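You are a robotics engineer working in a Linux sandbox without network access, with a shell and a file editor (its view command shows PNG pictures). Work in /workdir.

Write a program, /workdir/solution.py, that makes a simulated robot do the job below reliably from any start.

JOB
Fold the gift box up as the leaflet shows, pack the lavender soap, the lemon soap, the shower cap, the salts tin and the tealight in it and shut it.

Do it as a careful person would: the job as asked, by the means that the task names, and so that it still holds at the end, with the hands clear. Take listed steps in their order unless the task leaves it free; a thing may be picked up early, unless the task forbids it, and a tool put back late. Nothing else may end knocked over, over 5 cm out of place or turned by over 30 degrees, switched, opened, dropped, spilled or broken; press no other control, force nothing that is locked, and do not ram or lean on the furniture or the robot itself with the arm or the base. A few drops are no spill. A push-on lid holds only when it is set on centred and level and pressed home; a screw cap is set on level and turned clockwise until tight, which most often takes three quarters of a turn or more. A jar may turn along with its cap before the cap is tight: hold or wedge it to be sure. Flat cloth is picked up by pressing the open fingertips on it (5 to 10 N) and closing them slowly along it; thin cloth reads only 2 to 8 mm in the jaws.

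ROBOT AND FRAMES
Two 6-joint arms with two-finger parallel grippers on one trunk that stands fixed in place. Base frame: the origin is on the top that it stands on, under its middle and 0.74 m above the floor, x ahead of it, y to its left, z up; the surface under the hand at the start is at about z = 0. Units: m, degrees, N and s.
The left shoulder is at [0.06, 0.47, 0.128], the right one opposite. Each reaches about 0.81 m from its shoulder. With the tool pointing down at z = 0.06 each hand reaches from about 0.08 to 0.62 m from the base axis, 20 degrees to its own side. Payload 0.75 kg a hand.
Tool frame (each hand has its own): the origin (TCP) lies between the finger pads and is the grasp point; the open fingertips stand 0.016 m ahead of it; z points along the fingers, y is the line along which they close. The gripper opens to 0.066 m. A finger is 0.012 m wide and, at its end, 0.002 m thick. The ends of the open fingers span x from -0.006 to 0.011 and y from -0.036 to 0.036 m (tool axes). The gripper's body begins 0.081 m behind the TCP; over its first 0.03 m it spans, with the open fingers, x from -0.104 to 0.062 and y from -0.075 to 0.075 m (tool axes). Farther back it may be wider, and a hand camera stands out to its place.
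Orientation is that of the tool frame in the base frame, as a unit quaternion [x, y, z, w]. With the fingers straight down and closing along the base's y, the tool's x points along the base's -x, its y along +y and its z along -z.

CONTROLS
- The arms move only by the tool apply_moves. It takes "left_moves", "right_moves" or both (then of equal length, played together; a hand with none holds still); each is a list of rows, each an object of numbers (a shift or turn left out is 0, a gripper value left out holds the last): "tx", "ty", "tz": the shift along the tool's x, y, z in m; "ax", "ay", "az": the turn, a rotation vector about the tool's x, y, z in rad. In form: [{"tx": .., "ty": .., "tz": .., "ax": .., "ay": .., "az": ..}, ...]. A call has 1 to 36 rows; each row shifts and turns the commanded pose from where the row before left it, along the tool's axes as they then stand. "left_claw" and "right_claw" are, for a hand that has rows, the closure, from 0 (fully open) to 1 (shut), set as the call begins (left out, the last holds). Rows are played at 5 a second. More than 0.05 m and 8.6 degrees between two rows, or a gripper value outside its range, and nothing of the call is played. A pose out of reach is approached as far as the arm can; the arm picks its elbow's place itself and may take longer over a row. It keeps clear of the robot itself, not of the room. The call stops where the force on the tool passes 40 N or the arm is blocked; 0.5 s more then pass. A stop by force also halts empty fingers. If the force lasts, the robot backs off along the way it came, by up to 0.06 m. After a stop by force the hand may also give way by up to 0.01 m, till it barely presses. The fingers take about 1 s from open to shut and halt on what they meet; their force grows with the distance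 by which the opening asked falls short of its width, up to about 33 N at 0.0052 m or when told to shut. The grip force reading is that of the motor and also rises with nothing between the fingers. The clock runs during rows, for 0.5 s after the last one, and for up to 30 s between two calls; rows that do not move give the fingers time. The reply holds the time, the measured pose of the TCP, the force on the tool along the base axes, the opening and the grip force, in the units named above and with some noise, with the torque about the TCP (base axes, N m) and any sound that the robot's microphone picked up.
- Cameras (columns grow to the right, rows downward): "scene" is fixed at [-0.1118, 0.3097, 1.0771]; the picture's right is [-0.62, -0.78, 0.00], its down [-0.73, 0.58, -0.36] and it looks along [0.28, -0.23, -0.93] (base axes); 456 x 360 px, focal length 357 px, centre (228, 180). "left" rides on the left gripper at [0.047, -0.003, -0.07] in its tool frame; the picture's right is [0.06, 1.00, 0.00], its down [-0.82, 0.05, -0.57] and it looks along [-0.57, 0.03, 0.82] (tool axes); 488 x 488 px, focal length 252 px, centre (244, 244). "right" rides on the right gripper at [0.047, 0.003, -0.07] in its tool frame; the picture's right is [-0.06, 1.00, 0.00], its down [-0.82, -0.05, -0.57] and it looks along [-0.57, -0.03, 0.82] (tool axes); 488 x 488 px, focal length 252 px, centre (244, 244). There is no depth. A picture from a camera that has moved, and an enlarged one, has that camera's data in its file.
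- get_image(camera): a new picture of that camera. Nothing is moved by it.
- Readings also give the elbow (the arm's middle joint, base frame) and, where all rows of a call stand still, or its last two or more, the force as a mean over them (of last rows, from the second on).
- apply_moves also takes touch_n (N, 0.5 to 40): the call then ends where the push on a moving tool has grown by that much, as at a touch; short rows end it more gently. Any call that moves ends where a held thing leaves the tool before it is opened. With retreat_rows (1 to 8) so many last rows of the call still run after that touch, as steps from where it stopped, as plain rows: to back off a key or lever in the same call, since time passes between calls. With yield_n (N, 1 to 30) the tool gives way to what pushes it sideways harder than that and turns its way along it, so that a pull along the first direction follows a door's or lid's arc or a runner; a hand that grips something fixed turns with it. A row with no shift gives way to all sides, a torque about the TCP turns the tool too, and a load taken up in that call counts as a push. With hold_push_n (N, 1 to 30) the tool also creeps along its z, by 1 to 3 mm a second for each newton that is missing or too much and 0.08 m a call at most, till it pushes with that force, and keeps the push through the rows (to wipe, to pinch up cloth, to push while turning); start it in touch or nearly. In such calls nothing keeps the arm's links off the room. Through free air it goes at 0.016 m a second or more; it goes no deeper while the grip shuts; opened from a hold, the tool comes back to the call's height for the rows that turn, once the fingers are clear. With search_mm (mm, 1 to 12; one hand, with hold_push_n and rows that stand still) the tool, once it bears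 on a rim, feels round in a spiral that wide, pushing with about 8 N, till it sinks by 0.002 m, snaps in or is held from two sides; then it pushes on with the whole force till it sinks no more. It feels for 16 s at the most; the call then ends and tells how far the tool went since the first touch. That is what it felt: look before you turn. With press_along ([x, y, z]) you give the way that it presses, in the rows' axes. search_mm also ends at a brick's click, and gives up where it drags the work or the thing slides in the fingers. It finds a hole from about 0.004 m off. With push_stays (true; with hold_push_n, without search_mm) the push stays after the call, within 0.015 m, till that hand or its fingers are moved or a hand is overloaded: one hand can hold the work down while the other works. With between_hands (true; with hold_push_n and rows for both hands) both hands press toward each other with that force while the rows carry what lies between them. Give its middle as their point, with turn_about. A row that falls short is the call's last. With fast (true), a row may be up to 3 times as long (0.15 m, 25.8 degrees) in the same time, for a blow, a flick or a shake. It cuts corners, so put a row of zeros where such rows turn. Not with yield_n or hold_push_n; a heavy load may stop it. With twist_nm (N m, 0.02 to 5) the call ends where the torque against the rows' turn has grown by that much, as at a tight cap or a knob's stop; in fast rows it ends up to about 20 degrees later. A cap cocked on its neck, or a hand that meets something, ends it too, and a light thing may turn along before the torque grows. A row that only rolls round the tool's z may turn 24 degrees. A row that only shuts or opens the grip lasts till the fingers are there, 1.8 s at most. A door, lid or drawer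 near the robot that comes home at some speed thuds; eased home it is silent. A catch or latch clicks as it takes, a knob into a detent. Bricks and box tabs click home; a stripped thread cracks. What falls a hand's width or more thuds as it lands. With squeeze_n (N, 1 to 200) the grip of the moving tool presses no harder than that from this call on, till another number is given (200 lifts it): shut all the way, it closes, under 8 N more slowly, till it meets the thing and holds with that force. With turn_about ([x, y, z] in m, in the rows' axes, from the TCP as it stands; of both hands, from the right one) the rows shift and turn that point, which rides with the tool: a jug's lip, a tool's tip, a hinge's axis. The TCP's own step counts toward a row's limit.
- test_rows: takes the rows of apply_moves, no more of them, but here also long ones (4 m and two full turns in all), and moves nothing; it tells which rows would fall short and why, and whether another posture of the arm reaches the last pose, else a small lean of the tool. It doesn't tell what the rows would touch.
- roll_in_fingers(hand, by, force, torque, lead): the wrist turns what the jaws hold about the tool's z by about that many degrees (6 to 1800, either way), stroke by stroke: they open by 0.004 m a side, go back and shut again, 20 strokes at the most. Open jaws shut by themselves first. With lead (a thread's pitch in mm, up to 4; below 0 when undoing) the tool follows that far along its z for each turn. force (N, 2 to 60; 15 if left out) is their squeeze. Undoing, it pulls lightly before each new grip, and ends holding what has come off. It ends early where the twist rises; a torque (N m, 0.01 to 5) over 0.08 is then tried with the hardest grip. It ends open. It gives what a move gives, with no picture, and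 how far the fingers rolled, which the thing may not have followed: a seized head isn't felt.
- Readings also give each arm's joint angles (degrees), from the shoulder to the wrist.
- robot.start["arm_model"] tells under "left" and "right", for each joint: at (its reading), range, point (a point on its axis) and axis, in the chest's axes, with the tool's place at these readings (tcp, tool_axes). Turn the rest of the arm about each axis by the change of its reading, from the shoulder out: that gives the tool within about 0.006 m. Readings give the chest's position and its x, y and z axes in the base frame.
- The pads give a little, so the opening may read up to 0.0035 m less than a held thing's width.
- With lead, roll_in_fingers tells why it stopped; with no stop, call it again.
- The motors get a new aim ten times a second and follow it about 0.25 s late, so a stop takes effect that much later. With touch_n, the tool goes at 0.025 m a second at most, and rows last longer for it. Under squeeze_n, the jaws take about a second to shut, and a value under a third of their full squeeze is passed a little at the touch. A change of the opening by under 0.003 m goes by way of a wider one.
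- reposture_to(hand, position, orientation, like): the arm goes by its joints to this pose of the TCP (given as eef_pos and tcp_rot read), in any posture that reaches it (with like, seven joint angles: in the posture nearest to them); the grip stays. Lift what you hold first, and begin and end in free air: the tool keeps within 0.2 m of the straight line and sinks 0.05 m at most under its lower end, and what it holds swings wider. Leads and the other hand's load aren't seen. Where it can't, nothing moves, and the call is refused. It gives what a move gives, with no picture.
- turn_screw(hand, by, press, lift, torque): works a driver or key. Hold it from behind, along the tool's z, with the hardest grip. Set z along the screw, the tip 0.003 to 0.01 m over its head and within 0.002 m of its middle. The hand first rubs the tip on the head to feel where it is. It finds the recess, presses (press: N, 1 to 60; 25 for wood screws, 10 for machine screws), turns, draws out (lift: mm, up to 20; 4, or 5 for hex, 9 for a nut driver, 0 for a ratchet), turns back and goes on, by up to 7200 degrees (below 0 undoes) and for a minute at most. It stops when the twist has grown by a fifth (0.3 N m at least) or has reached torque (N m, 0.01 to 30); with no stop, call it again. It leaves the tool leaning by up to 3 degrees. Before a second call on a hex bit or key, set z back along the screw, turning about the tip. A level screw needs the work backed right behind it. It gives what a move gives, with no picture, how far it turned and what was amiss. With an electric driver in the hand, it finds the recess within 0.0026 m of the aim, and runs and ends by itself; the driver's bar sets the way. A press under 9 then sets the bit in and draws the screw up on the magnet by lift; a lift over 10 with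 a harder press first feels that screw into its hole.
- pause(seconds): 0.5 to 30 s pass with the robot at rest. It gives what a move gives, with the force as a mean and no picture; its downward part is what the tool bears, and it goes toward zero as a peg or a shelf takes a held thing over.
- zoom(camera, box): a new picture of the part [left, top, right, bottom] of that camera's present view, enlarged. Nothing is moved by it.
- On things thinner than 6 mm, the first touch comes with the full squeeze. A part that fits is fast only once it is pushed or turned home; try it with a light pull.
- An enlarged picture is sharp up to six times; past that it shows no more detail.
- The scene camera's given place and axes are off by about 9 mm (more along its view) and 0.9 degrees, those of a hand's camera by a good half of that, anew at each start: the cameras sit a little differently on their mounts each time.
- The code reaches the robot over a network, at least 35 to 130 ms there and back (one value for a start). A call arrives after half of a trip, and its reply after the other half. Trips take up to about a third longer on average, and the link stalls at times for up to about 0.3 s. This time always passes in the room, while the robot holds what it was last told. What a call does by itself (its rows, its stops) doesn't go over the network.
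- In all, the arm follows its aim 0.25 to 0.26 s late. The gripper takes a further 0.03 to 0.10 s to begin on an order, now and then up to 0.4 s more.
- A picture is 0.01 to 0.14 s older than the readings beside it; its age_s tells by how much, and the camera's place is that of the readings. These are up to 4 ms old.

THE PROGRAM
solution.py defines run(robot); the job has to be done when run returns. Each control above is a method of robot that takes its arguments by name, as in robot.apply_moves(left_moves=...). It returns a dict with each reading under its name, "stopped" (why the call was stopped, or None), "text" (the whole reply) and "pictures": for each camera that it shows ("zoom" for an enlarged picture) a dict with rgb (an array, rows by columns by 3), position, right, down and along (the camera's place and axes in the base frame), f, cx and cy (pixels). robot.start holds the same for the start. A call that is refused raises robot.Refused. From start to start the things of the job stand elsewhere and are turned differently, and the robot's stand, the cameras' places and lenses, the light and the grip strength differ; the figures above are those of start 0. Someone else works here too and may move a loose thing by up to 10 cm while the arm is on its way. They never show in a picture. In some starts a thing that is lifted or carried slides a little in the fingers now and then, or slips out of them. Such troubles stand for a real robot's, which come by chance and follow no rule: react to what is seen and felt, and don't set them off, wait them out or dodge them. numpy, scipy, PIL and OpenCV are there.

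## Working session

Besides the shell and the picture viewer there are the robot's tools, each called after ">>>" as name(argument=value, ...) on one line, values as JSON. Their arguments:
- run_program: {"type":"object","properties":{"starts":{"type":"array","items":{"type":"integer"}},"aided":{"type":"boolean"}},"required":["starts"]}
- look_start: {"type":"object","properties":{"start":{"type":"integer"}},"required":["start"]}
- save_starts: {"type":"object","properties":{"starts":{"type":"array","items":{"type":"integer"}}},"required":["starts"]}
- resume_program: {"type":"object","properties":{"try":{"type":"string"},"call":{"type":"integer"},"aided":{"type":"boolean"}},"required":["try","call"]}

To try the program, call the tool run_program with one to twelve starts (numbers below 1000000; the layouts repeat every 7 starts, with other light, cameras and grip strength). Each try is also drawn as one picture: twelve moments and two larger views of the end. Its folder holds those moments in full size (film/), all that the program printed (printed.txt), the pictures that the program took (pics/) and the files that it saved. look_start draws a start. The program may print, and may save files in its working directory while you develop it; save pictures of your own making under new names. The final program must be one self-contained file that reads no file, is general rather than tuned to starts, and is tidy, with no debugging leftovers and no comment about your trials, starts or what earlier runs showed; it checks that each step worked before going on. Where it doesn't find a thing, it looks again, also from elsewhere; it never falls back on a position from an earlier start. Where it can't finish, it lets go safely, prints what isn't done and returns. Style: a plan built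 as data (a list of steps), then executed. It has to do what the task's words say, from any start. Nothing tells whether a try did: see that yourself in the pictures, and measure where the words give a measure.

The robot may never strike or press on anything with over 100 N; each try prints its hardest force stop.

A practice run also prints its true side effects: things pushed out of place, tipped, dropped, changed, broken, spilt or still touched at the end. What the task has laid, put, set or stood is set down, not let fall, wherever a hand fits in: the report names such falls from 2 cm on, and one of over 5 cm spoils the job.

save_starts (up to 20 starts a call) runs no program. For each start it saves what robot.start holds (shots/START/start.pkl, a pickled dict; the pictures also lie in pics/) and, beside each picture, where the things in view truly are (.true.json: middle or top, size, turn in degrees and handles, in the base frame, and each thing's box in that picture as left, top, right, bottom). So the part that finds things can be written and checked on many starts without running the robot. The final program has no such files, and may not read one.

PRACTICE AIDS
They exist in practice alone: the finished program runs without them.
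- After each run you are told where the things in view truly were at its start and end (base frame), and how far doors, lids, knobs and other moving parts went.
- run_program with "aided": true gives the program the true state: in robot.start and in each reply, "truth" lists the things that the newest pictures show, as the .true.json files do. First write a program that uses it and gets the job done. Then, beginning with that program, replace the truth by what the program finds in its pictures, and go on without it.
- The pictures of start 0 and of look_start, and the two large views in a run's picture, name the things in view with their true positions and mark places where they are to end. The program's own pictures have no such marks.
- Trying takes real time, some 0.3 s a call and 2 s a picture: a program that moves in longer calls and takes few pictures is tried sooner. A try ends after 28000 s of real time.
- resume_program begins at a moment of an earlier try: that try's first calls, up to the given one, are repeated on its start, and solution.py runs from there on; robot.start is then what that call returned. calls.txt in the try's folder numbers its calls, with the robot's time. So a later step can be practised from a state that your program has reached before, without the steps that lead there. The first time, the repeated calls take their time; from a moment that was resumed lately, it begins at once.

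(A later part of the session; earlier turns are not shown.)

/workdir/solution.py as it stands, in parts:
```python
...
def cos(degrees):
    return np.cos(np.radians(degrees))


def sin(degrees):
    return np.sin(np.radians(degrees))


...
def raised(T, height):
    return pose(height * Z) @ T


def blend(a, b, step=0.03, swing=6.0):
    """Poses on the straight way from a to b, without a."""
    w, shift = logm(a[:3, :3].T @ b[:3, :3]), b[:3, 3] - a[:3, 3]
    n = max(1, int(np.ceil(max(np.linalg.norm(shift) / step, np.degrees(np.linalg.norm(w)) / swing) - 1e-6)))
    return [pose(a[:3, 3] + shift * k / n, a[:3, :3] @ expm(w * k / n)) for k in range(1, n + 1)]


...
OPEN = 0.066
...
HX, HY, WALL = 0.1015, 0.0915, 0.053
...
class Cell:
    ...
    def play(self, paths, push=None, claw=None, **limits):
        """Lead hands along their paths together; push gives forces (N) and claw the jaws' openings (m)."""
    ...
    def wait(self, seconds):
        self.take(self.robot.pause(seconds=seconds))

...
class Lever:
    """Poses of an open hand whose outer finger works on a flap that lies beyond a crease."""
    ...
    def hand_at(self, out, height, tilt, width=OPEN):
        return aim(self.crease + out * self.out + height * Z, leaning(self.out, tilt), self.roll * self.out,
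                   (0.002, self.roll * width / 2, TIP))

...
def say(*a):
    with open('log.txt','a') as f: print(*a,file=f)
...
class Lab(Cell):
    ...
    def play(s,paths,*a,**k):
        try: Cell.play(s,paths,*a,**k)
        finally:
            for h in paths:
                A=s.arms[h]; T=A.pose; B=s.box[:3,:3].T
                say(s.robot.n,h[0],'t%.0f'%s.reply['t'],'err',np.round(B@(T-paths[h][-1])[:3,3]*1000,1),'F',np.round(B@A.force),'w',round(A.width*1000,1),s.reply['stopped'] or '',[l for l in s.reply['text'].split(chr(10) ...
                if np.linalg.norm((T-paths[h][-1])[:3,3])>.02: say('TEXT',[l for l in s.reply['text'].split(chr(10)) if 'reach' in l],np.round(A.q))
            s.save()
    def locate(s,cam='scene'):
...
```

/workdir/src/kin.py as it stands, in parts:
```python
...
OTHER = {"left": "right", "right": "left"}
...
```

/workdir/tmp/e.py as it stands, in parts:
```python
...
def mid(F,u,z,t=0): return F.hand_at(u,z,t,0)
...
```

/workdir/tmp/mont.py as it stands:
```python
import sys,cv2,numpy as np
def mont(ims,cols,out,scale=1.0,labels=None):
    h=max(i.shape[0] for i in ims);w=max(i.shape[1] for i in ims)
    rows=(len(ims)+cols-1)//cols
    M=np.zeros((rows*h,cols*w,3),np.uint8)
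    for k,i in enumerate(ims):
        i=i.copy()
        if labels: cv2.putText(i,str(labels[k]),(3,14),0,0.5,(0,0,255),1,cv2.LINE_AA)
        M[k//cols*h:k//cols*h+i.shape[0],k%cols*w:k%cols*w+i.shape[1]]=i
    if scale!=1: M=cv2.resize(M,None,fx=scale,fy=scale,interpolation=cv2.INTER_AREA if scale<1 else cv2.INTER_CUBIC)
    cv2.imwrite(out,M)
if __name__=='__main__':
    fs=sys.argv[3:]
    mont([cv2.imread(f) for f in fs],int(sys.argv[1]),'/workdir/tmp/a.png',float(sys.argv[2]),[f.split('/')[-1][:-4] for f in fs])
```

```bash
cd /workdir; cat src/arm.py src/cell.py
```

```text
# ---------------------------------------------------------------- the arms
STIFFNESS = vec(2.5, 3.0, 4.0, 0.8, 1.5, 0.5)  # N m per degree
ROW = ("tx", "ty", "tz", "ax", "ay", "az")


class Trouble(Exception):
    """A step cannot go on as planned."""


class Arm:
    """One arm: turns true tool poses into rows, allowing for joint offsets, sag and friction."""

    def __init__(self, hand, reading):
        self.hand = hand
        self.offset, self.bias, self.push = np.zeros(6), np.zeros(6), np.zeros(3)
        self.read(reading)
        self.command, self.aim, self.goal = self.raw, self.pose, self.q

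    def read(self, r):
        self.raw = pose(r[self.hand + "_eef_pos"], Rotation.from_quat(r[self.hand + "_tcp_rot"]).as_matrix())
        coarse, fine = np.delete(vec(*r[self.hand + "_joint angles"]), 2), ik(self.hand, self.raw)
        self.q = fine if np.abs(fine - coarse).max() < 1.5 else coarse
        self.force, self.width = vec(*r[self.hand + "_force"]), r[self.hand + "_grip_width"]

    @property
    def pose(self):
        return fk(self.hand, self.q + self.offset)

    @property
    def balls(self):
        return balls(self.hand, self.q + self.offset, self.width)

    def lag(self, q, way):
        """Where the joints come to rest relative to their command when they arrive moving that way."""
        points, axes, T = chain(self.hand, q)
        masses = ((0.8, 0.2 * points[1] + 0.8 * points[2]), (0.8, (points[2] + points[3]) / 2),
                  (0.9, points[3] + T[:3, :3] @ vec(-0.02, 0, 0.09)))
        load = sum(axes[1] @ np.cross(c - points[1], -9.8 * m * Z) for m, c in masses)
        friction = vec(0.17, 0.6 + 0.08 * load, 0.55, 0.15, 0.3, 0.22)
        return self.bias + vec(0, 0.2 * load - 0.5, 0, 0, 0, 0) - way * friction

    def rows(self, path, push):
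        """For each pose of the path, and two more to settle, the rows that lead there; push is a force to exert."""
        q, commands, way = self.q, [], np.zeros(6)
        for k, T in enumerate(path):
            new = ik(self.hand, T) - self.offset
            way = np.clip((new - q) / 0.12, -1, 1) if np.abs(new - q).max() > 1e-6 else way
            q = new
            points, axes, _ = chain(self.hand, q)
            force = push if k else (push + self.push) / 2
            give = np.cross(axes, T[:3, 3] - points) @ force / STIFFNESS
            commands.append(fk(self.hand, q + give - self.lag(q, way)))
        give = np.cross(axes, T[:3, 3] - points) @ push / STIFFNESS
        commands += [fk(self.hand, q + give - self.lag(q, share * way)) for share in (1, 0.4)]
        self.aim, self.push, self.goal = path[-1], push, q
        groups = []
        for command in commands:
            groups.append([])
            for T in blend(self.command, command, 0.048, 8.3):
                step = np.linalg.inv(self.command) @ T
                groups[-1].append(dict(zip(ROW, map(float, np.r_[step[:3, 3], logm(step[:3, :3])]))))
                self.command = T
        return groups

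    def learn(self):
        """After a move through free air: take in how far the arm fell short."""
        miss = self.q - self.goal
        if np.abs(miss).max() > 2.5:
            self.command = fk(self.hand, self.q - self.lag(self.q, 0))
        else:
            self.bias += 0.5 * np.clip(miss, -1, 1)

    def halt(self):
        self.command, self.aim, self.push = self.raw, self.pose, np.zeros(3)


# ---------------------------------------------------------------- moving both arms
class Option:
    """One way for a hand to do its part: its key poses in the box frame, and what it costs."""

    def __init__(self, keys, width, cost=0.0, handles=True, **details):
        self.keys, self.width, self.cost, self.handles = np.array(keys), width, cost, handles
        self.__dict__.update(details)


class Cell:
    """The robot and what it believes about the table."""

    def __init__(self, robot):
        self.robot = robot
        self.arms = {hand: Arm(hand, robot.start) for hand in SIGN}
        self.box, self.angles, self.items = np.eye(4), {}, {}
        self.fixed = np.zeros((0, 4))
        self.chance = np.random.default_rng(0)

    def take(self, reply):
        self.reply = reply
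        for arm in self.arms.values():
            arm.read(reply)

    def play(self, paths, push=None, claw=None, **limits):
        """Lead hands along their paths together; push gives forces (N) and claw the jaws' openings (m)."""
        length = max(len(path) for path in paths.values())
        groups = {hand: self.arms[hand].rows(list(path) + [path[-1]] * (length - len(path)),
                                             (push or {}).get(hand, np.zeros(3))) for hand, path in paths.items()}
        rows = {hand: [] for hand in paths}
        for step in zip(*groups.values()):
            for hand, group in zip(groups, step):
                rows[hand] += group + [{}] * (max(map(len, step)) - len(group))
        claws = {hand + "_claw": float(np.clip(1 - width / OPEN, 0, 1)) for hand, width in (claw or {}).items()}
        for k in range(0, max(map(len, rows.values())), 36):
            moves = {hand + "_moves": rows[hand][k:k + 36] for hand in rows}
            self.take(self.robot.apply_moves(**moves, **claws, **limits))
            if "out of reach" in self.reply["text"]:
                for hand in paths:
                    self.arms[hand].halt()
                raise Trouble("a pose was out of reach")
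            if self.reply["stopped"]:
                for arm in self.arms.values():
                    arm.halt()
                raise Trouble(self.reply["stopped"])

    def go(self, hand, goal, step=0.03, push=np.zeros(3), claw=None, **limits):
        self.play({hand: blend(self.arms[hand].aim, goal, step)}, {hand: push},
                  None if claw is None else {hand: claw}, **limits)

    def wait(self, seconds):
        self.take(self.robot.pause(seconds=seconds))

    def loose(self, without=()):
        """Balls that cover the items on the table and all else that stands there."""
        return np.concatenate([self.fixed] + [item.balls for name, item in self.items.items()
                                              if name not in without and not item.packed])

    def travel(self, hand, goal, claw=None, **limits):
        """Go to a pose through free air: straight up, across by the joints, and straight down."""
        arm = self.arms[hand]
        width = max(arm.width, claw or 0)
        things = np.r_[self.loose(), card_balls(self.box, self.angles)]
        other = self.arms[OTHER[hand]].balls

        def room(q, skip=0):
            a = balls(hand, q, width)
            return np.min([own_gap(hand, q, a), gap(a, other) - 0.02, gap(a[:, skip:], things) - 0.005,
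                           (a[:, skip:, 2] - a[:, skip:, 3]).min(1) - 0.005], 0)

        def ladder(T):
            """Joint angles on the way straight up from a pose, as far as that way is clear."""
            q = ik(hand, np.array([raised(T, h) for h in np.arange(0, 0.3, 0.02)]))
            clear = room(q, FINGERS)
            return q[:np.argmax(np.r_[clear, -1] < min(clear[0], 0) - 0.004)]

        def across(a, b):
            n = max(len(blend(fk(hand, a), fk(hand, b), 0.042, 7.2)), int(np.abs(b - a).max() / 7.2) + 1)
            return a + (b - a) * np.arange(1, n + 1)[:, None] / n

        up, down = ladder(arm.aim), ladder(goal)
        least = min(0, room(up[:1], FINGERS)[0], room(down[:1], FINGERS)[0]) - 0.003
        ends = [(i, j) for i, j in itertools.product(np.flatnonzero(room(up) > least),
                                                     np.flatnonzero(room(down) > least))]
        ends.sort(key=lambda e: e[0] + e[1] + 0.5 * abs(e[0] - e[1]))
        tries = [(end, 0) for end in ends[:40:2] + ends[40::9]]
        tries += [(ends[self.chance.integers(len(ends))], 6 + k / 12) for k in range(400 if ends else 0)]
        for (i, j), spread in tries:
            via = (up[i] + down[j]) / 2 + spread * self.chance.normal(size=6) * (1, 1, 1, 0.5, 1, 1)
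            via[1] -= spread / 2
            middle = np.r_[across(up[i], via), across(via, down[j])] if spread else across(up[i], down[j])
            stops = np.r_[up[i:i + 1], middle]
            if room(np.r_[middle, (stops[1:] + stops[:-1]) / 2]).min() > least:
                way = np.r_[up[i:0:-2][::-1], middle, down[:j][::2][::-1]]
                self.play({hand: list(fk(hand, way[:-1])) + [goal]}, None,
                          None if claw is None else {hand: claw}, **limits)
                arm.learn()
                return
        raise Trouble("no free way for the %s hand" % hand)

    def rank(self, hand, options, box, standing, things):
        """The options that a hand can carry out with the box at this pose, best first, each with its balls."""
        keys = np.array([o.keys for o in options])
        q = ik(hand, box @ np.concatenate([keys, raised(keys[:, :1], 0.04)], 1))
        good = np.flatnonzero(((q > LOW) & (q < HIGH)).all((1, 2))
                              & (np.abs(np.diff(q[:, :-1], axis=1)).max((1, 2), initial=0) < 120))
        if not len(good):
            return []
        q, options = q[good], [options[k] for k in good]
        a = balls(hand, q, options[0].width)
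        room = np.min([own_gap(hand, q, a), gap(a[..., :HAND + 2, :], things) - 0.004,
                       gap(a[..., FINGERS * options[0].handles:HAND, :], standing) - 0.004], 0).min(1)
        cost = (np.array([o.cost for o in options]) + 100 * np.maximum(0.015 - room, 0)
                + np.abs(q[:, 0] - self.arms[hand].q).max(1) / 200)
        return [(cost[k], options[k], a[k]) for k in np.argsort(cost) if room[k] > 0]

    def pair(self, variants, box, things):
        """The best (cost, hand, its option, the other hand's option) among variants of a two-handed job."""
        best, standing = None, card_balls(box, self.angles)
        standing = standing[standing[:, 2] > 0.01]
        for hand, works, holds in variants:
            worked = self.rank(hand, works, box, standing, things)[:8]
            held = self.rank(OTHER[hand], holds, box, standing, things)[:400] if worked else []
            for cost, work, a in worked if held else []:
                apart = gap(np.array([h[2] for h in held]), a.reshape(-1, 4)).min(1)
                for (more, hold, _), room in zip(held, apart):
                    total = cost + more + 60 * max(0.03 - room, 0)
                    if room > 0.014 and (best is None or total < best[0]):
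                        best = total, hand, work, hold
        return best
```

```bash
cd /workdir; cat src/ops.py src/dev.py; cat tmp/x1.py; cat mk.sh show.sh
```

```text
# ---------------------------------------------------------------- folding
def press_options(spots, costs):
    """Ways to pin the card at one of these spots with shut fingers."""
    options = []
    for spot, cost in zip(spots, costs):
        for heading, tilt in [(0, 0)] + list(itertools.product(range(0, 360, 45), (18, 34))):
            toward = turn(2, heading) @ X
            for roll in (0, 90, 180, 270):
                T = aim(vec(*spot, CARD), leaning(toward, tilt), turn(2, heading + roll) @ X)
                corners = apply(T, [(x, y, TIP) for x in (-0.006, 0.009) for y in (-0.002, 0.002)])
                options.append(Option([raised(T, CARD - corners[:, 2].min())], 0, cost + tilt / 60, False))
    return options


def press(cell, hand, option, force=14):
    T = cell.box @ option.keys[0]
    cell.travel(hand, raised(T, 0.015), claw=0)
    cell.go(hand, T, step=0.008, push=-force * Z)


def release(cell, hand):
    cell.go(hand, raised(cell.arms[hand].aim, 0.03))


class Lever:
    """Poses of an open hand whose outer finger works on a flap that lies beyond a crease."""

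    def __init__(self, crease, out, length, roll):
        self.crease, self.out, self.length, self.roll = vec(*crease, 0), out, length, roll
        self.tip = vec(0.002, roll * OPEN / 2, TIP)

    def at(self, angle, radius, tilt, height=0.0):
        point = self.crease + radius * (self.out * cos(angle) + Z * sin(angle)) + height * Z
        return aim(point, leaning(self.out, tilt), self.roll * self.out, self.tip)

    def hand_at(self, out, height, tilt, width=OPEN):
        return aim(self.crease + out * self.out + height * Z, leaning(self.out, tilt), self.roll * self.out,
                   (0.002, self.roll * width / 2, TIP))

    def place(self, cell, hand):
        """Where the fingertip is, as its radius and angle about the crease."""
        v = apply(np.linalg.inv(cell.box) @ cell.arms[hand].pose, self.tip) - self.crease
        return np.hypot(v @ self.out, v[2]), angle_of(v[2], v @ self.out)


def flap_variants(name):
    s = -1 if name.endswith("-") else 1
    if name.startswith("side"):
        out, length, top = s * X, 0.053, 140
        places = [((s * HX, y), [(-s * x, y + d) for x in (0.07, 0.03) for d in (0, 0.02) if y + d < 0.075])
                  for y in (0.06, 0.03, 0.0, -0.04)]
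    elif name.startswith("wing"):
        out, length, top = s * X, 0.0444, 170
        places = [((s * WING_X, y), [(-s * x, y - d) for x in (0.065, 0.03) for d in (0, 0.02)]) for y in (0.22, 0.25)]
    elif name == "flap":
        out, length, top = Y, 0.044, 170
        places = [((x, FLAP_Y), [(x, 0.17), (x, 0.19)]) for x in (0.0, -0.03, 0.03)]
    else:
        out, length, top = -Y, 0.0515, 60
        places = [((x, -INNER_Y), [(x, 0.0), (x, 0.03), (x, 0.06)]) for x in (0.0, -0.022, 0.022)]
    variants = []
    for crease, spots in places:
        works = []
        for roll in (1, -1):
            lever = Lever(crease, out, length, roll)
            keys = [lever.at(0, length + 0.012, 5), lever.at(45, length, 5),
                    lever.at(min(top, 90), 0.038, 10), lever.at(top, 0.038, 10)]
            works.append(Option(keys, OPEN, lever=lever))
        holds = press_options(spots, np.arange(len(spots)) * 0.1)
        variants += [(hand, works, holds) for hand in SIGN]
    return variants


def rest_pose(hand):
    s = SIGN[hand]
    return fk(hand, vec(35, 0, 95, 0, 85, 0))


def engage(cell, variants):
    """Choose how to do a two-handed job, bring the working hand over its start and pin the card with the other."""
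    best = cell.pair(variants, cell.box, cell.loose())
    if best is None:
        raise Trouble("no way to reach")
    _, hand, work, hold = best
    holder = OTHER[hand]
    say('engage',hand,round(best[0],2),work.keys[0][:3,3],hold.keys[0][:3,3],hold.keys[0][:3,2])
    start = cell.box @ raised(work.keys[0], 0.02)
    for arm in cell.arms.values():
        if arm.push.any():
            release(cell, arm.hand)
    order = [(hand, start, work.width), (holder, cell.box @ raised(hold.keys[0], 0.015), 0)]
    for first, second in (order, order[::-1]):
        if gap(balls(first[0], ik(first[0], first[1]), first[2]), cell.arms[second[0]].balls) > 0.02:
            break
    else:
        cell.travel(second[0], rest_pose(second[0]))
    cell.travel(*first)
    cell.travel(*second)
    cell.go(holder, cell.box @ hold.keys[0], step=0.008, push=-14 * Z)
    return hand, work


def shove(cell, target):
    """Slide the flat blank under one fingertip; it keeps its heading."""
    shift = pose(target[:3, 3] - cell.box[:3, 3])
    back = np.linalg.inv(cell.box) @ shift @ cell.box
    options = press_options([(0, 0), (0.04, 0), (-0.04, 0), (0, 0.04), (0, -0.04)], [0, 0.2, 0.2, 0.2, 0.2])
    for o in options:
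        o.keys = np.array([o.keys[0], back @ o.keys[0]])
    ranked = [(cost, k, hand, o) for hand in SIGN
              for k, (cost, o, _) in enumerate(cell.rank(hand, options, cell.box, [], cell.loose()))]
    _, _, hand, option = min(ranked)
    press(cell, hand, option, 6)
    cell.go(hand, cell.box @ option.keys[1], step=0.012, push=-6 * Z + 3 * unit(shift[:3, 3]))
    cell.box = shift @ cell.box
    release(cell, hand)


import pickle, time
np.set_printoptions(precision=4,suppress=True,linewidth=160)
def say(*a):
    with open('log.txt','a') as f: print(*a,file=f)
class Counter:
    def __init__(s,robot,n=0): s.r=robot; s.n=n; s.start=robot.start; s.Refused=robot.Refused
    def __getattr__(s,k):
        def f(**kw):
            out=getattr(s.r,k)(**kw); s.n+=1; return out
        return f
class Thing:
    packed=False
    def __init__(s,c): s.balls=np.array([[*c[:2],.01,.04]])
class Lab(Cell):
    def __init__(s,robot,state=None):
        Cell.__init__(s,Counter(robot))
        s.arms['left'].offset=vec(0.33,-0.48,0.42,0.29,-1.07,2.6); s.arms['right'].offset=vec(-0.45,0.23,-0.41,0.45,0.57,1.77)
        for a in s.arms.values(): a.aim=a.pose
        s.fixed=np.array([[.03,.16,.018,.034]]+[[-.06-.75*h,y,h,.012] for h in np.arange(0,.26,.02) for y in np.arange(-.3,.13,.02)])
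        for t in robot.start.get('truth',[]):
            if not t['name'].startswith(('gift','leaf','sock')): s.items[t['name']]=Thing(t['centre'])
        if state:
            d=pickle.load(open('/workdir/runs/%s/st%d.pkl'%state,'rb')); s.robot.n=state[1]
            for h in SIGN: s.arms[h].__dict__.update(d['arms'][h])
            s.box,s.angles=d['box'],d['angles']; s.items={k:Thing(v) for k,v in d['items'].items()}
    def save(s):
        pickle.dump(dict(arms={h:a.__dict__ for h,a in s.arms.items()},box=s.box,angles=s.angles,items={k:v.balls[0] for k,v in s.items.items()}),open('st%d.pkl'%s.robot.n,'wb'))
    def play(s,paths,*a,**k):
        try: Cell.play(s,paths,*a,**k)
        finally:
            for h in paths:
                A=s.arms[h]; T=A.pose; B=s.box[:3,:3].T
                say(s.robot.n,h[0],'t%.0f'%s.reply['t'],'err',np.round(B@(T-paths[h][-1])[:3,3]*1000,1),'F',np.round(B@A.force),'w',round(A.width*1000,1),s.reply['stopped'] or '',[l for l in s.reply['text'].split(chr(10)) if 'click' in l or 'sound' in l or 'hear' in l] or '')
                if np.linalg.norm((T-paths[h][-1])[:3,3])>.02: say('TEXT',[l for l in s.reply['text'].split(chr(10)) if 'reach' in l],np.round(A.q))
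            s.save()
    def locate(s,cam='scene'):
        r=s.robot.get_image(camera=cam)
        t={x['name'][9:]:x for x in r['truth'] if x['name'].startswith('gift box')}
        if '' in t:
            ys=[t['']['yaw']]
            for k,o in (('front wall',180),('back wall',0),('right side',-90),('left side',90),('lid',0)):
                if k in t: ys.append((angle_of(t[k]['axis'][1],t[k]['axis'][0])-o+180)%360-180)
            s.box=flat(*t['']['centre'][:2],np.mean([y for y in ys if abs(y-ys[0])<1.2]))
        seen={}
        for k,x in t.items():
            if 'now' in x:
                k=k.replace('lid ','').replace('wall top','top').replace(' wall','')
                k=k[6:]+'+' if k.startswith('right') else k[5:]+'-' if k.startswith('left') else k
                if abs(x['now']-s.angles.get(k,0))>.35: seen[k]=x['now']
                s.angles[k]=x['now']
        say('  *',s.robot.n,cam,s.box[:2,3],round(yaw_of(s.box),1),t['']['tilt'] if '' in t else None,seen)
        s.save()
def lift(c,hand,L,tilt=5,top=40,dwell=0):
    H=c.arms[OTHER[hand]]; B=c.box; out=B[:3,:3]@L.out; r=L.length
    c.play({hand:blend(c.arms[hand].aim,B@L.at(0,r+.01,tilt,.004),.01)+[B@L.at(0,r+.009,tilt)]},{hand:-3*Z})
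    c.play({hand:blend(c.arms[hand].aim,B@L.at(0,r,tilt),.004),H.hand:[H.aim]},{hand:-10*out-3*Z,H.hand:5*out-14*Z})
    c.play({hand:[B@L.at(a,r,tilt) for a in list(np.linspace(0,top,5)[1:])+[top]*dwell]},{hand:-8*out})
    c.locate(hand)
def backoff(c,hand,L,tilt=5,top=40):
    H=c.arms[OTHER[hand]]; B=c.box; r=L.length
    c.play({hand:[B@L.at(top,r+.012,tilt),B@L.at(top/2,r+.012,tilt)],H.hand:[H.aim]},{H.hand:-14*Z})
def raise_flap(c,name,variants=None):
    say('=====',name)
    hand,work=engage(c,variants or flap_variants(name)); L=work.lever
    for k in range(4):
        lift(c,hand,L)
        if c.angles[name]+(c.angles['top'] if name=='inner' else 0)>30: return hand,L
        backoff(c,hand,L)
    raise Trouble('no lift')
def fold(c,name,top,dwell):
    hand,L=raise_flap(c,name); B=c.box; out=B[:3,:3]@L.out; r=L.length; H=c.arms[OTHER[hand]]
    path=[B@L.at(a,np.interp(a,[40,90],[r,r-.012]),np.interp(a,[40,90],[5,10]),.0015) for a in np.linspace(40,top,10)[1:]]
    c.play({hand:path,H.hand:[H.aim]},{hand:2*(out*-sin(top)+Z*cos(top)),H.hand:-14*Z})
    c.locate(hand); c.wait(dwell)
    c.play({hand:[B@L.at(a,r-.012,10,.0015) for a in np.linspace(top,80,5)[1:]]+[B@L.at(75,r+.025,10)]})
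    c.locate(hand)
def ear_pose(s,t,e,roll,r=.046,z=.037,side=86):
    d=vec(-s*sin(e),t*cos(e),0)
    p=vec(s*(HX+z/np.tan(np.radians(side))),t*EAR_Y,z)+r*d
    return aim(p,-Z,roll*np.cross(Z,d),(.002,0,TIP))
def ear_variants(s,t):
    works=[Option([ear_pose(s,t,e,roll) for e in (0,40,80,120,165)],.03,roll=roll) for roll in (1,-1)]
    spots=[(-s*.07,-t*.06),(-s*.07,t*.06),(-s*.07,0),(0,-t*.07),(-s*.04,-t*.03)]
    holds=press_options(spots,np.arange(len(spots))*.1)
    return [(h,works,holds) for h in SIGN]
def ear(c,s,t,dwell=4,top=165):
    say('===== ear',s,t)
    hand,w=engage(c,ear_variants(s,t)); B=c.box
    c.go(hand,B@ear_pose(s,t,0,w.roll,side=82),.01)
    c.play({hand:[c.arms[hand].aim]*3},None,{hand:0},squeeze_n=200)
    c.play({hand:[B@ear_pose(s,t,e,w.roll) for e in np.linspace(0,80,11)[1:]]})
    c.locate(hand)
    c.play({hand:[B@ear_pose(s,t,e,w.roll) for e in np.linspace(80,top,int((top-80)/8)+2)[1:]]})
    c.locate(hand); c.wait(dwell)
    c.play({hand:[B@ear_pose(s,t,e,w.roll) for e in np.linspace(top,90,int((top-90)/8)+2)[1:]]})
    c.play({hand:[c.arms[hand].aim]*3+blend(c.arms[hand].aim,raised(c.arms[hand].aim,.04))},None,{hand:.025})
    c.locate(hand)

def reach(c,variants):
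    if c.pair(variants,c.box,c.loose()) is None:
        cand=sorted([(dx,dy) for dx in np.arange(-.04,.061,.02) for dy in np.arange(-.14,.15,.02)],key=lambda d:np.hypot(*d))
        for d in cand:
            B=pose((*d,0))@c.box
            if c.pair(variants,B,c.loose()) is not None:
                say('shove',d)
                for a in c.arms.values():
                    if a.push.any(): release(c,a.hand)
                    c.travel(a.hand,rest_pose(a.hand))
                shove(c,pose((*(np.array(d)*1.2),0))@c.box); c.locate(); return

def front_variants():
    out=[]
    for x in (0,-.022,.022):
        works=[]
        for roll in (1,-1):
            L=Lever((x,-INNER_Y),-Y,.0515,roll); F=Lever((x,-HY),-Y,0,roll)
            works.append(Option([L.at(0,.0635,5),F.hand_at(.05,.045,8),F.hand_at(0,.042,8),F.hand_at(.13,.045,25,.035),F.hand_at(0,.025,0,.02)],OPEN,lever=L))
        holds=press_options([(x,y) for y in (.03,.06,.08,.11)],[0,0,0,.3])
        out+=[(h,works,holds) for h in SIGN]
    return out

def scuff(c,name,variants):
    say('=====',name)
    hand,work=engage(c,variants); L=work.lever
    for k in range(4):
        lift(c,hand,L,dwell=5); backoff(c,hand,L); c.locate(hand)
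        if c.angles[name]+(c.angles['top'] if name=='inner' else 0)>5: return hand,L
    raise Trouble('no lift')


def mid(F,u,z,t=0): return F.hand_at(u,z,t,0)
def front_up(c):
    hand,L=scuff(c,'inner',front_variants()); B=c.box; H=c.arms[OTHER[hand]]; out=B[:3,:3]@L.out
    F=Lever((L.crease[0],-HY),L.out,0,L.roll)
    c.play({hand:[B@F.hand_at(u,z,5) for u,z in ((.122,.008),(.119,.002),(.114,.001),(.11,.001))],H.hand:[H.aim]},{hand:-3*out,H.hand:-14*Z})
    c.play({hand:[B@F.hand_at(u,z,5) for u,z in ((.107,.014),(.099,.028),(.091,.038),(.085,.042))]},{hand:-3*out})
    c.locate(hand)
    c.play({hand:[B@mid(F,.055,.03),B@mid(F,.058,.017)]})
    c.play({hand:[c.arms[hand].aim]*5},None,{hand:0},squeeze_n=200); c.locate(hand)
    c.play({hand:[B@mid(F,u,z,t) for u,z,t in ((.055,.019,-5),(.051,.02,-10),(.047,.02,-15),(.046,.02,-20))],H.hand:[H.aim]},{hand:-12*out,H.hand:6*out-14*Z}); c.locate(hand)
    c.wait(2); c.locate(hand)
    c.play({hand:[B@mid(F,.054*cos(a)-.007*sin(a),.02+.053*sin(a),-20+a/4) for a in (0,12,24,36,48)],H.hand:[H.aim]},{H.hand:-14*Z}); c.locate(hand)
    c.play({hand:[c.arms[hand].aim]*3+[B@F.hand_at(.064,z,5) for z in (.04,.025,.012)]},None,{hand:OPEN}); c.locate(hand)
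    return hand,F
def front_roll(c,hand,F):
    B=c.box; H=c.arms[OTHER[hand]]; out=B[:3,:3]@F.out
    c.play({hand:[B@F.hand_at(u,z,8) for u,z in ((.052,.013),(.045,.022),(.035,.032),(.024,.039),(.013,.042),(.006,.042))]})
    c.locate(hand)
    c.play({hand:[B@F.hand_at(.006,.042,t) for t in (15,22,29,35,40)]})
    c.locate(hand)
    for w in (.055,.045,.038):
        c.play({hand:[B@F.hand_at(.006,.042,40,w)]},None,{hand:w})
    c.locate(hand)
    for t,z,w in ((25,.040,.034),(14,.036,.031),(6,.031,.026),(0,.027,.02),(0,.024,.014)):
        c.play({hand:blend(c.arms[hand].aim,B@F.hand_at(.004,z,t,w))},None,{hand:w})
        c.locate(hand)
    c.play({hand:[B@F.hand_at(.0015,.02,0,.0095)]*4},None,{hand:0})
    c.locate(hand)
    c.play({hand:[c.arms[hand].aim]*3+blend(c.arms[hand].aim,raised(c.arms[hand].aim,.06))},None,{hand:.03})
    c.locate(hand)
def side(c,name,top,dwell):
    hand,L=scuff(c,name,flap_variants(name)); B=c.box; out=B[:3,:3]@L.out; r=L.length; H=c.arms[OTHER[hand]]
    c.play({hand:[B@L.at(0,r+.011,5,.008),B@L.at(0,r+.008,5,.002),B@L.at(0,r+.004,5,.001),B@L.at(0,r,5,.001)],H.hand:[H.aim]},{hand:-3*out,H.hand:-14*Z})
    path=[B@L.at(a,np.interp(a,[0,40,90],[r,r-.005,r-.012]),np.interp(a,[40,90],[5,10]),.001) for a in np.linspace(0,top,13)[1:]]
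    c.play({hand:path},{hand:-2*out})
    c.locate(hand); c.wait(dwell)
    c.play({hand:[B@L.at(a,r-.012,10,.0015) for a in np.linspace(top,80,5)[1:]]+[B@L.at(75,r+.025,10)]})
    c.locate(hand)
cat src/kin.py src/body.py src/card.py src/arm.py src/cell.py src/ops.py src/dev.py - > solution.py
d=$(ls -dt runs/*/ | head -1); echo $d; cat $d/printed.txt | tail -12; cat $d/log.txt | sed 's,  *, ,g;s,\[ ,[,g' | cut -c1-200 | tail -${3:-60}
[ -n "$1" ] && python3 tmp/mont.py ${1:-3} ${2:-1} $(ls $d/pics/*.png | grep -v /000_)
```

View /workdir/start0/pics/000_scene.png

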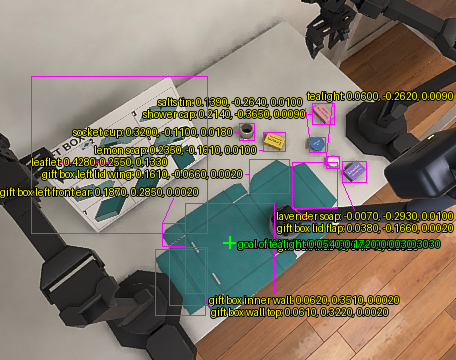

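```bash
cd /workdir; ls runs/039_start4 runs/039_start4/film | head -80; tail -50 runs/039_start4/log.txt | sed 's,  *, ,g' | cut -c1-200; python3 -c "
import json
d=json.load(open('shots/4/pics/000_scene.true.json'))
for t in d['things']: print(t)
"
```

```text
runs/039_start4:
calls.txt
film
film.png
log.txt
pics
printed.txt
solution.py
st10.pkl
st100.pkl
st101.pkl
st102.pkl
st103.pkl
st104.pkl
st105.pkl
st106.pkl
st107.pkl
st108.pkl
st109.pkl
st11.pkl
st110.pkl
st111.pkl
st112.pkl
st113.pkl
st114.pkl
st115.pkl
st116.pkl
st117.pkl
st12.pkl
st13.pkl
st14.pkl
st15.pkl
st16.pkl
st17.pkl
st18.pkl
st19.pkl
st20.pkl
st21.pkl
st22.pkl
st23.pkl
st25.pkl
st26.pkl
st27.pkl
st28.pkl
st29.pkl
st30.pkl
st31.pkl
st32.pkl
st33.pkl
st34.pkl
st35.pkl
st36.pkl
st37.pkl
st38.pkl
st39.pkl
st40.pkl
st42.pkl
st43.pkl
st44.pkl
st45.pkl
st46.pkl
st47.pkl
st48.pkl
st49.pkl
st50.pkl
st51.pkl
st52.pkl
st53.pkl
st55.pkl
st56.pkl
st57.pkl
st58.pkl
st59.pkl
st60.pkl
st61.pkl
st62.pkl
st63.pkl
st64.pkl
st65.pkl
st66.pkl
72 l t138 err [-0.9 0.4 -2.2] F [ 0. 0. -2.] w 0.0 
73 r t140 err [0.3 0.3 0.6] F [ 3. 2. -0.] w 66.2 
74 l t142 err [-0.4 -0.8 4.2] F [0. 0. 1.] w 0.0 
75 l t144 err [-2.1 4.5 1.7] F [-3. 4. 28.] w 0.0 
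76 r t145 err [-1.2 -2.5 0.7] F [-5. -3. 17.] w 66.2 
77 r t147 err [1.7 1.9 1.4] F [ -3. -12. 0.] w 66.2 
77 l t147 err [-0.8 1.2 1.8] F [-6. 15. 19.] w 0.0 
78 r t150 err [1.5 0.6 2.7] F [ -1. -10. 4.] w 66.2 
 * 79 right [ 0.269 -0.161] -7.6 0 {'inner': 16.0, 'top': 21.1, 'front': 0.6}
80 r t151 err [0.6 0.2 1.3] F [-0. 1. 2.] w 66.2 
80 l t151 err [-0.5 0.7 1.8] F [-2. 3. 20.] w 0.0 
 * 81 right [ 0.269 -0.161] -7.6 0 {'inner': 1.1, 'top': 4.5, 'front': 0.1}
82 r t153 err [ 2.1 -0.2 1. ] F [-1. -6. -2.] w 66.2 
82 l t153 err [-0.4 0.6 1.9] F [-2. 3. 24.] w 0.0 
83 r t155 err [ 1.5 -0.9 1.3] F [ 1. -8. 2.] w 66.2 
 * 84 right [ 0.269 -0.161] -7.6 0 {'inner': 20.3, 'top': 37.4}
85 r t156 err [ 1.3 -2.7 0.4] F [ 1. -4. 2.] w 66.2 
86 r t159 err [0.4 1.1 0.3] F [-0. -1. -0.] w 2.7 
 * 87 right [ 0.269 -0.161] -7.6 0 {'inner': 23.5, 'top': 55.0, 'front': 5.6}
88 r t161 err [ 1. -1.7 2.1] F [ -3. -21. 2.] w 2.3 
88 l t161 err [-0.2 0.9 1.8] F [-2. 13. 24.] w 0.0 
 * 89 right [ 0.269 -0.161] -7.6 0 {'inner': 8.6, 'top': 93.6, 'front': 10.8}
 * 91 right [ 0.269 -0.161] -7.6 0 {'inner': 7.9, 'top': 94.0}
92 r t166 err [ 1.7 -4.5 -0.2] F [ 1. -4. -0.] w 2.1 
92 l t166 err [0.1 1. 2.3] F [-3. 5. 18.] w 0.0 
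 * 93 right [ 0.27 -0.161] -7.6 3 {'inner': 5.2, 'top': 49.9, 'back': 2.9, 'front': 41.9, 'front ear+': 79.3, 'front ear-': 78.9, 'side+': 83.4, 'side-': 83.0}
94 r t168 err [ 0.5 -1. 1.1] F [-0. -1. 0.] w 65.7 
 * 95 right [ 0.27 -0.161] -7.6 0 {'top': 51.6, 'front': 17.6, 'inner': 9.0, 'back': 0.2, 'front ear+': 78.4, 'front ear-': 78.2}
96 r t170 err [ 2.2 -3.2 0.4] F [-0. -6. -1.] w 65.8 
 * 97 right [ 0.27 -0.161] -7.6 0 {'front': 78.6, 'front ear+': 86.9, 'front ear-': 86.8, 'side+': 79.6}
98 r t173 err [ 1.2 -0.6 0.5] F [ 1. -2. -0.] w 65.8 
 * 99 right [ 0.27 -0.161] -7.6 0 {'front': 80.4, 'front ear+': 87.3, 'front ear-': 87.2, 'side-': 78.9}
100 r t174 err [ 1.1 -1.8 0.4] F [ -2. -10. 13.] w 63.4 
101 r t176 err [ 1.3 -2.8 0.7] F [-1. -7. 1.] w 61.6 
102 r t178 err [ 1.3 -4. 0.9] F [ -1. -11. 6.] w 60.6 
 * 103 right [ 0.27 -0.161] -7.6 0 {'inner': 14.1, 'top': 70.7, 'front': 61.1, 'front ear+': 82.3, 'front ear-': 81.9}
104 r t179 err [1.3 0.3 2.3] F [-3. -3. -0.] w 57.9 
 * 105 right [ 0.27 -0.161] -7.6 0 {'inner': 18.5, 'top': 76.0, 'front': 66.9, 'front ear+': 91.0, 'front ear-': 92.1}
106 r t181 err [1.2 5.2 6. ] F [-1. 4. -0.] w 57.4 
 * 107 right [ 0.27 -0.161] -7.6 0 {'inner': 22.9, 'top': 75.6, 'front': 73.4, 'front ear+': 102.0, 'front ear-': 103.3, 'side+': 82.7}
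108 r t183 err [1. 2.6 6.7] F [-3. -3. 5.] w 55.5 
 * 109 right [ 0.27 -0.161] -7.6 0 {'inner': 26.0, 'top': 84.9, 'front': 69.2, 'front ear+': 94.3, 'front ear-': 95.8, 'side+': 90.0}
110 r t184 err [0.9 4.6 9.3] F [-4. -1. 11.] w 54.4 
 * 111 right [ 0.27 -0.161] -7.6 0 {'inner': 34.9, 'top': 78.2, 'front': 70.1, 'front ear+': 94.9, 'front ear-': 96.4}
112 r t186 err [ 1.6 7.5 10.1] F [-2. 4. 15.] w 53.7 
 * 113 right [ 0.27 -0.161] -7.6 0 {'inner': 37.6, 'top': 76.2}
114 r t189 err [ 1.6 7.3 11. ] F [-1. 3. 16.] w 52.1 
 * 115 right [ 0.27 -0.161] -7.6 0 {'inner': 54.3, 'top': 63.2, 'front': 70.9, 'front ear+': 89.2, 'front ear-': 90.8}
116 r t191 err [-1.4 5.3 -4.8] F [ 2. 9. -12.] w 51.5 
 * 117 right [ 0.267 -0.165] -8.1 12 {'inner': 58.9, 'top': 59.9, 'front': 59.6, 'back': 6.4, 'front ear+': 88.8, 'front ear-': 89.0, 'back ear+': -6.8, 'side+': 91.9}
{'name': 'gift box', 'centre': [0.229, -0.203, 0.002], 'size': [0.203, 0.183, 0.003], 'yaw': -8.0, 'tilt': 0, 'foot_top_z': [0.0, 0.003], 'box': [85, 176, 164, 262]}
{'name': 'lavender soap', 'centre': [0.191, 0.353, 0.01], 'size': [0.062, 0.042, 0.02], 'yaw': 120.0, 'tilt': 0, 'foot_top_z': [0.0, 0.02], 'box': [274, 113, 297, 137]}
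{'name': 'gift box inside', 'top': [0.229, -0.201, 0.003], 'size': [0.176, 0.146], 'yaw': -8.0}
{'name': 'lemon soap', 'centre': [0.132, 0.243, 0.01], 'size': [0.062, 0.042, 0.02], 'yaw': -162.0, 'tilt': 0, 'foot_top_z': [0.0, 0.02], 'box': [233, 111, 256, 135]}
{'name': 'shower cap', 'centre': [0.236, 0.468, 0.009], 'size': [0.068, 0.04, 0.018], 'yaw': -178.0, 'tilt': 0, 'foot_top_z': [0.0, 0.018], 'box': [314, 109, 337, 134]}
{'name': 'salts tin', 'centre': [0.221, 0.24, 0.01], 'size': [0.05, 0.05, 0.02], 'yaw': 62.0, 'tilt': 0, 'foot_top_z': [0.0, 0.02], 'box': [249, 140, 266, 158]}
{'name': 'tealight', 'centre': [0.394, 0.271, 0.009], 'size': [0.038, 0.038, 0.018], 'yaw': 116.0, 'tilt': 0, 'foot_top_z': [0.0, 0.018], 'box': [286, 189, 300, 202]}
{'name': 'gift box right front ear', 'centre': [0.339, -0.337, 0.002], 'handles': [[0.331, -0.359, 0.002]], 'moves': 'turns', 'axis': [-0.99, 0.14, 0.0], 'pivot': [0.344, -0.308, 0.002], 'now': -0.0, 'shut_open': [90.0, 0.0], 'box': [85, 262, 109, 283]}
{'name': 'gift box inner wall', 'centre': [0.204, -0.379, 0.002], 'handles': [[0.201, -0.397, 0.002]], 'moves': 'turns', 'axis': [-0.99, 0.14, 0.0], 'pivot': [0.207, -0.353, 0.002], 'now': -0.0, 'shut_open': [90.0, 0.0], 'box': [51, 203, 83, 272]}
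{'name': 'gift box wall top', 'centre': [0.208, -0.35, 0.002], 'moves': 'turns', 'axis': [-0.99, 0.14, 0.0], 'pivot': [0.208, -0.346, 0.002], 'now': -0.0, 'shut_open': [90.0, 0.0], 'box': [66, 202, 85, 267]}
{'name': 'gift box front wall', 'centre': [0.212, -0.32, 0.002], 'moves': 'turns', 'axis': [-0.99, 0.14, 0.0], 'pivot': [0.216, -0.294, 0.002], 'now': -0.0, 'shut_open': [90.0, 0.0], 'box': [68, 195, 104, 268]}
{'name': 'gift box right side', 'centre': [0.355, -0.221, 0.002], 'moves': 'turns', 'axis': [-0.14, -0.99, 0.0], 'pivot': [0.329, -0.217, 0.002], 'now': 0.0, 'shut_open': [90.0, 0.0], 'box': [105, 241, 169, 279]}
{'name': 'gift box left front ear', 'centre': [0.085, -0.301, 0.002], 'handles': [[0.093, -0.325, 0.002]], 'moves': 'turns', 'axis': [-0.99, 0.14, 0.0], 'pivot': [0.089, -0.272, 0.002], 'now': -0.0, 'shut_open': [90.0, 0.0], 'box': [63, 179, 86, 200]}
{'name': 'gift box right back ear', 'centre': [0.372, -0.105, 0.002], 'handles': [[0.371, -0.082, 0.002]], 'moves': 'turns', 'axis': [0.99, -0.14, 0.0], 'pivot': [0.369, -0.134, 0.002], 'now': 0.0, 'shut_open': [90.0, 0.0], 'box': [164, 236, 187, 258]}
```

```bash
cd /workdir; tail -5 runs/039_start4/solution.py; cat tmp/x1.py - > tmp/e.py <<'EOF'
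def run(robot):
    c=Lab(robot,('039_start4',91)); hand='right'; B=c.box; H=c.arms['left']
    best=None
    for x in (0,-.022,.022):
        for roll in (1,-1):
            F=Lever((x,-HY),-Y,0,roll); d=np.abs(B@mid(F,.046,.02,-20)-c.arms[hand].aim).sum()
            if best is None or d<best[0]: best=d,F
    F=best[1]; say(F.crease,F.roll); out=B[:3,:3]@F.out
    c.play({hand:[B@mid(F,u,z,t) for u,z,t in ((.05,.018,-22),(.054,.016,-25),(.056,.014,-28))],H.hand:[H.aim]},{hand:12*out,H.hand:-6*out-14*Z}); c.locate(hand)
    c.wait(3); c.locate(hand)
    c.play({hand:[B@mid(F,.056*cos(a)-.007*sin(a),.017+.053*sin(a),-25+a/4) for a in (0,12,24,36,48)],H.hand:[H.aim]},{H.hand:-14*Z}); c.locate(hand)
    c.play({hand:[c.arms[hand].aim]*3+[B@F.hand_at(.064,z,5) for z in (.04,.025,.012)]},None,{hand:OPEN}); c.locate(hand)
    c.play({hand:[B@F.hand_at(u,z,t) for u,z,t in ((.052,.013,8),(.045,.022,14),(.035,.032,20),(.024,.039,26),(.013,.042,32),(.006,.042,36))]})
    c.locate(hand)
    for w in (.055,.045):
        c.play({hand:[B@F.hand_at(.005,.042,36,w)]},None,{hand:w})
    c.locate(hand)
    for t,z,w in ((24,.040,.041),(14,.036,.036),(6,.031,.03),(0,.027,.022),(0,.024,.014)):
        c.play({hand:blend(c.arms[hand].aim,B@F.hand_at(.003,z,t,w))},None,{hand:w})
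        c.locate(hand)
    c.play({hand:[B@F.hand_at(.0015,.02,0,.0095)]*4},None,{hand:0})
    c.locate(hand)
    c.play({hand:[c.arms[hand].aim]*3+blend(c.arms[hand].aim,raised(c.arms[hand].aim,.06))},None,{hand:.03})
    c.locate(hand)
EOF
sh mk.sh < tmp/e.py
```

```text
    shove(c,pose((.024,.012,0))@c.box); c.locate()
    side(c,'side+',152,10); side(c,'side-',160,3)
    for s in (1,-1):
        reach(c,ear_variants(s,-1)); ear(c,s,-1,2,140)
    reach(c,front_variants()); hand,F=front_up(c); front_roll(c,hand,F)
```

>>> resume_program(try="039_start4", call=91, aided=true)

```text
start 4: the program ran to its end; ended at 191 s after 27 calls; force stops 0; side effects: welcome is still touched; welcome front is still touched; welcome inner is still touched; picture: runs/040_start4/film.png
truly, at the start (base frame, m): gift box middle [0.229, -0.203, 0.002], turned -8.0 degrees; lavender soap middle [0.191, 0.353, 0.01], turned 120.0 degrees; gift box inside top [0.229, -0.201, 0.003], turned -8.0 degrees; lemon soap middle [0.132, 0.243, 0.01], turned -162.0 degrees; shower cap middle [0.236, 0.468, 0.009], turned -178.0 degrees; salts tin middle [0.221, 0.24, 0.01], turned 62.0 degrees; tealight middle [0.394, 0.271, 0.009], turned 116.0 degrees; gift box right front ear middle [0.339, -0.337, 0.002], turned to -0.0 degrees (shut 90.0, open 0.0); gift box inner wall middle [0.204, -0.379, 0.002], turned to -0.0 degrees (shut 90.0, open 0.0); gift box wall top middle [0.208, -0.35, 0.002], turned to -0.0 degrees (shut 90.0, open 0.0); gift box front wall middle [0.212, -0.32, 0.002], turned to -0.0 degrees (shut 90.0, open 0.0); gift box right side middle [0.355, -0.221, 0.002], turned to 0.0 degrees (shut 90.0, open 0.0); gift box left front ear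 middle [0.085, -0.301, 0.002], turned to -0.0 degrees (shut 90.0, open 0.0); gift box right back ear middle [0.372, -0.105, 0.002], turned to 0.0 degrees (shut 90.0, open 0.0)
truly, at the end (base frame, m): gift box middle [0.265, -0.168, 0.027], turned -8.0 degrees; lavender soap middle [0.191, 0.353, 0.01], turned 120.0 degrees; gift box inside top [0.265, -0.167, 0.028], turned -8.0 degrees; lemon soap middle [0.132, 0.243, 0.01], turned -162.0 degrees; shower cap middle [0.236, 0.468, 0.009], turned -178.0 degrees; salts tin middle [0.221, 0.24, 0.01], turned 62.0 degrees; tealight middle [0.394, 0.271, 0.009], turned 116.0 degrees; gift box inner wall middle [0.256, -0.239, 0.096], turned to 83.3 degrees (shut 90.0, open 0.0); gift box wall top middle [0.252, -0.264, 0.102], turned to 36.9 degrees (shut 90.0, open 0.0); gift box back wall middle [0.281, -0.053, 0.005], turned to 6.3 degrees (shut 90.0, open 0.0); gift box right back ear middle [0.385, -0.063, 0.029], turned to -5.8 degrees (shut 90.0, open 0.0); gift box left side middle [0.166, -0.15, 0.053], turned to 91.9 degrees (shut 90.0, open 0.0); gift box right side middle [0.366, -0.176, 0.054], turned to 90.0 degrees (shut 90.0, open 0.0); gift box lid middle [0.295, 0.058, 0.002], turned to 5.5 degrees (shut 90.0, open 0.0); gift box left lid wing middle [0.179, 0.077, 0.002], turned to 0.1 degrees (shut 90.0, open 0.0); gift box right lid wing middle [0.413, 0.046, 0.002], turned to 0.2 degrees (shut 90.0, open 0.0)
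truly, parts that move: gift box right front ear turns from 90 (shut) to 0 (open) degrees: -0 at the start, -17.1 to 139.1 on the way, 88.4 at the end; gift box inner wall turns from 90 (shut) to 0 (open) degrees: -0 at the start, -0.1 to 84.7 on the way, 83.3 at the end; gift box wall top turns from 90 (shut) to 0 (open) degrees: -0 at the start, -0 to 94.7 on the way, 36.9 at the end; gift box front wall turns from 90 (shut) to 0 (open) degrees: -0 at the start, -0.1 to 82.8 on the way, 68.3 at the end; gift box right side turns from 90 (shut) to 0 (open) degrees: 0 at the start, 0 to 142.4 on the way, 90 at the end; gift box left front ear turns from 90 (shut) to 0 (open) degrees: -0 at the start, -27.9 to 138.8 on the way, 89.1 at the end; gift box right back ear turns from 90 (shut) to 0 (open) degrees: 0 at the start, -17.1 to 0.1 on the way, -5.8 at the end; gift box back wall turns from 90 (shut) to 0 (open) degrees: -0 at the start, -0 to 6.3 on the way, 6.3 at the end
```

```bash
cd /workdir; sh show.sh 4 0.6 50
```

```text
runs/040_start4/
[0. -0.0915 0. ] -1
92 r t164 err [0.1 0.8 2. ] F [-1. 14. -1.] w 3.1 
92 l t164 err [-0.4 -1. 1.9] F [-2. -6. 16.] w 0.1 
 * 93 right [0.269 -0.164] -7.6 0 {'inner': 28.3, 'top': 79.6, 'front': 3.1, 'back ear+': -4.5, 'back ear-': -11.1, 'side+': 84.5}
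 * 95 right [0.269 -0.165] -7.6 0 {}
96 r t170 err [1.5 -4.3 -0.4] F [-2. -5. -1.] w 2.4 
96 l t170 err [-0.6 -0.2 1.9] F [0. 1. 19.] w 0.1 
 * 97 right [0.269 -0.164] -7.4 1 {'inner': 8.6, 'top': 49.7, 'back': 1.5, 'front': 45.1, 'front ear+': 79.6, 'front ear-': 79.1, 'side+': 82.6}
98 r t172 err [1.2 0.2 0.2] F [1. -0. 0.] w 65.5 
 * 99 right [0.269 -0.164] -7.4 0 {'front': 18.4, 'top': 52.1, 'inner': 13.4, 'back': 0.1, 'front ear+': 78.1, 'front ear-': 77.9}
100 r t175 err [1.4 -1.4 -0. ] F [2. -4. 1.] w 66.0 
 * 101 right [0.269 -0.163] -7.4 0 {'top': 50.5, 'front': 82.8, 'front ear+': 88.4, 'front ear-': 89.2, 'side+': 79.2}
102 r t176 err [1.3 -1.8 1. ] F [-3. -9. 11.] w 63.5 
103 r t178 err [1.3 -3.3 -0.1] F [-0. -9. 2.] w 61.3 
 * 104 right [0.27 -0.163] -7.4 0 {'inner': 18.3, 'top': 64.2, 'front': 68.9, 'front ear+': 84.3, 'front ear-': 84.1}
105 r t180 err [1.1 -1.5 1.8] F [-1. -4. -0.] w 58.8 
 * 106 right [0.269 -0.163] -7.4 0 {'inner': 25.2, 'top': 65.9, 'front': 73.0, 'front ear+': 91.3, 'front ear-': 92.7}
107 r t182 err [1.3 2.9 5.4] F [-2. -1. 5.] w 57.0 
 * 108 right [0.269 -0.163] -7.4 0 {'inner': 34.0, 'top': 61.1, 'front': 77.4, 'front ear+': 97.6, 'front ear-': 99.2, 'side+': 81.0}
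109 r t184 err [1.2 -0.4 5.2] F [-1. -4. 6.] w 54.2 
 * 110 right [0.269 -0.163] -7.4 0 {'inner': 40.0, 'top': 72.3, 'front': 71.3, 'front ear+': 88.5, 'front ear-': 90.4, 'side+': 88.9}
111 r t186 err [1.4 2.6 8.5] F [-3. -2. 9.] w 52.7 
 * 112 right [0.269 -0.163] -7.4 0 {'inner': 55.3, 'top': 62.5, 'front': 72.7, 'front ear-': 88.6, 'side+': 89.9}
113 r t187 err [1.3 7.1 8.5] F [0. 8. 11.] w 51.1 
 * 114 right [0.269 -0.163] -7.4 0 {'inner': 68.1, 'top': 52.3, 'front': 73.9}
115 r t189 err [1.5 8.5 9.6] F [-1. 7. 13.] w 48.2 
 * 116 right [0.269 -0.163] -7.4 0 {'inner': 84.7, 'front': 76.0, 'top': 38.4}
117 r t191 err [-2.5 8.3 -4.8] F [1. 15. -12.] w 48.3 
 * 118 right [0.265 -0.168] -7.6 12 {'inner': 83.3, 'top': 36.9, 'front': 68.3, 'back': 6.3, 'front ear+': 88.4, 'back ear+': -5.8, 'back ear-': -9.6, 'side-': 91.9}
```

```bash
cd /workdir; cat >> tmp/x1.py <<'EOF'
def fork(F,ua,z,w,t=0): return F.hand_at(ua+w,z,t,w)
def roll2(c,hand,F,look=True):
    B=c.box; H=c.arms[OTHER[hand]]; out=B[:3,:3]@F.out; A=c.arms[hand]
    def go(pts,w):
        c.play({hand:[B@fork(F,u,z,w) for u,z in pts]},None,{hand:w})
        if look: c.locate(hand)
    c.play({hand:blend(A.aim,B@fork(F,.02,.095,.052))+[B@fork(F,u,z,.052) for u,z in ((.05,.095),(.078,.09),(.078,.062))]},None,{hand:.052})
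    go([(.055,.058),(.04,.06),(.025,.066),(.01,.069)],.052)
    go([(-.005,.069),(-.02,.066)],.052)
    go([(-.03,.062),(-.038,.056)],.052)
    go([(-.039,.05),(-.038,.044)],.052)
    go([(-.037,.041)],.041)
    go([(-.034,.035),(-.03,.03)],.034)
    go([(-.024,.025)],.027)
    go([(-.017,.0216)],.02)
    go([(-.011,.02)],.013)
    c.play({hand:[B@F.hand_at(.0015,.02,0,.0095)]*4},None,{hand:0})
    c.locate(hand)
    c.play({hand:[c.arms[hand].aim]*3+blend(c.arms[hand].aim,raised(c.arms[hand].aim,.06))},None,{hand:.03})
    c.locate(hand)
EOF
cat tmp/x1.py - > tmp/e.py <<'EOF'
def run(robot):
    c=Lab(robot,('040_start4',99)); hand='right'; F=Lever((0,-HY),-Y,0,-1)
    c.go(hand,raised(c.arms[hand].aim,.07))
    roll2(c,hand,F)
EOF
sh mk.sh < tmp/e.py
```

```text
(no output)
```

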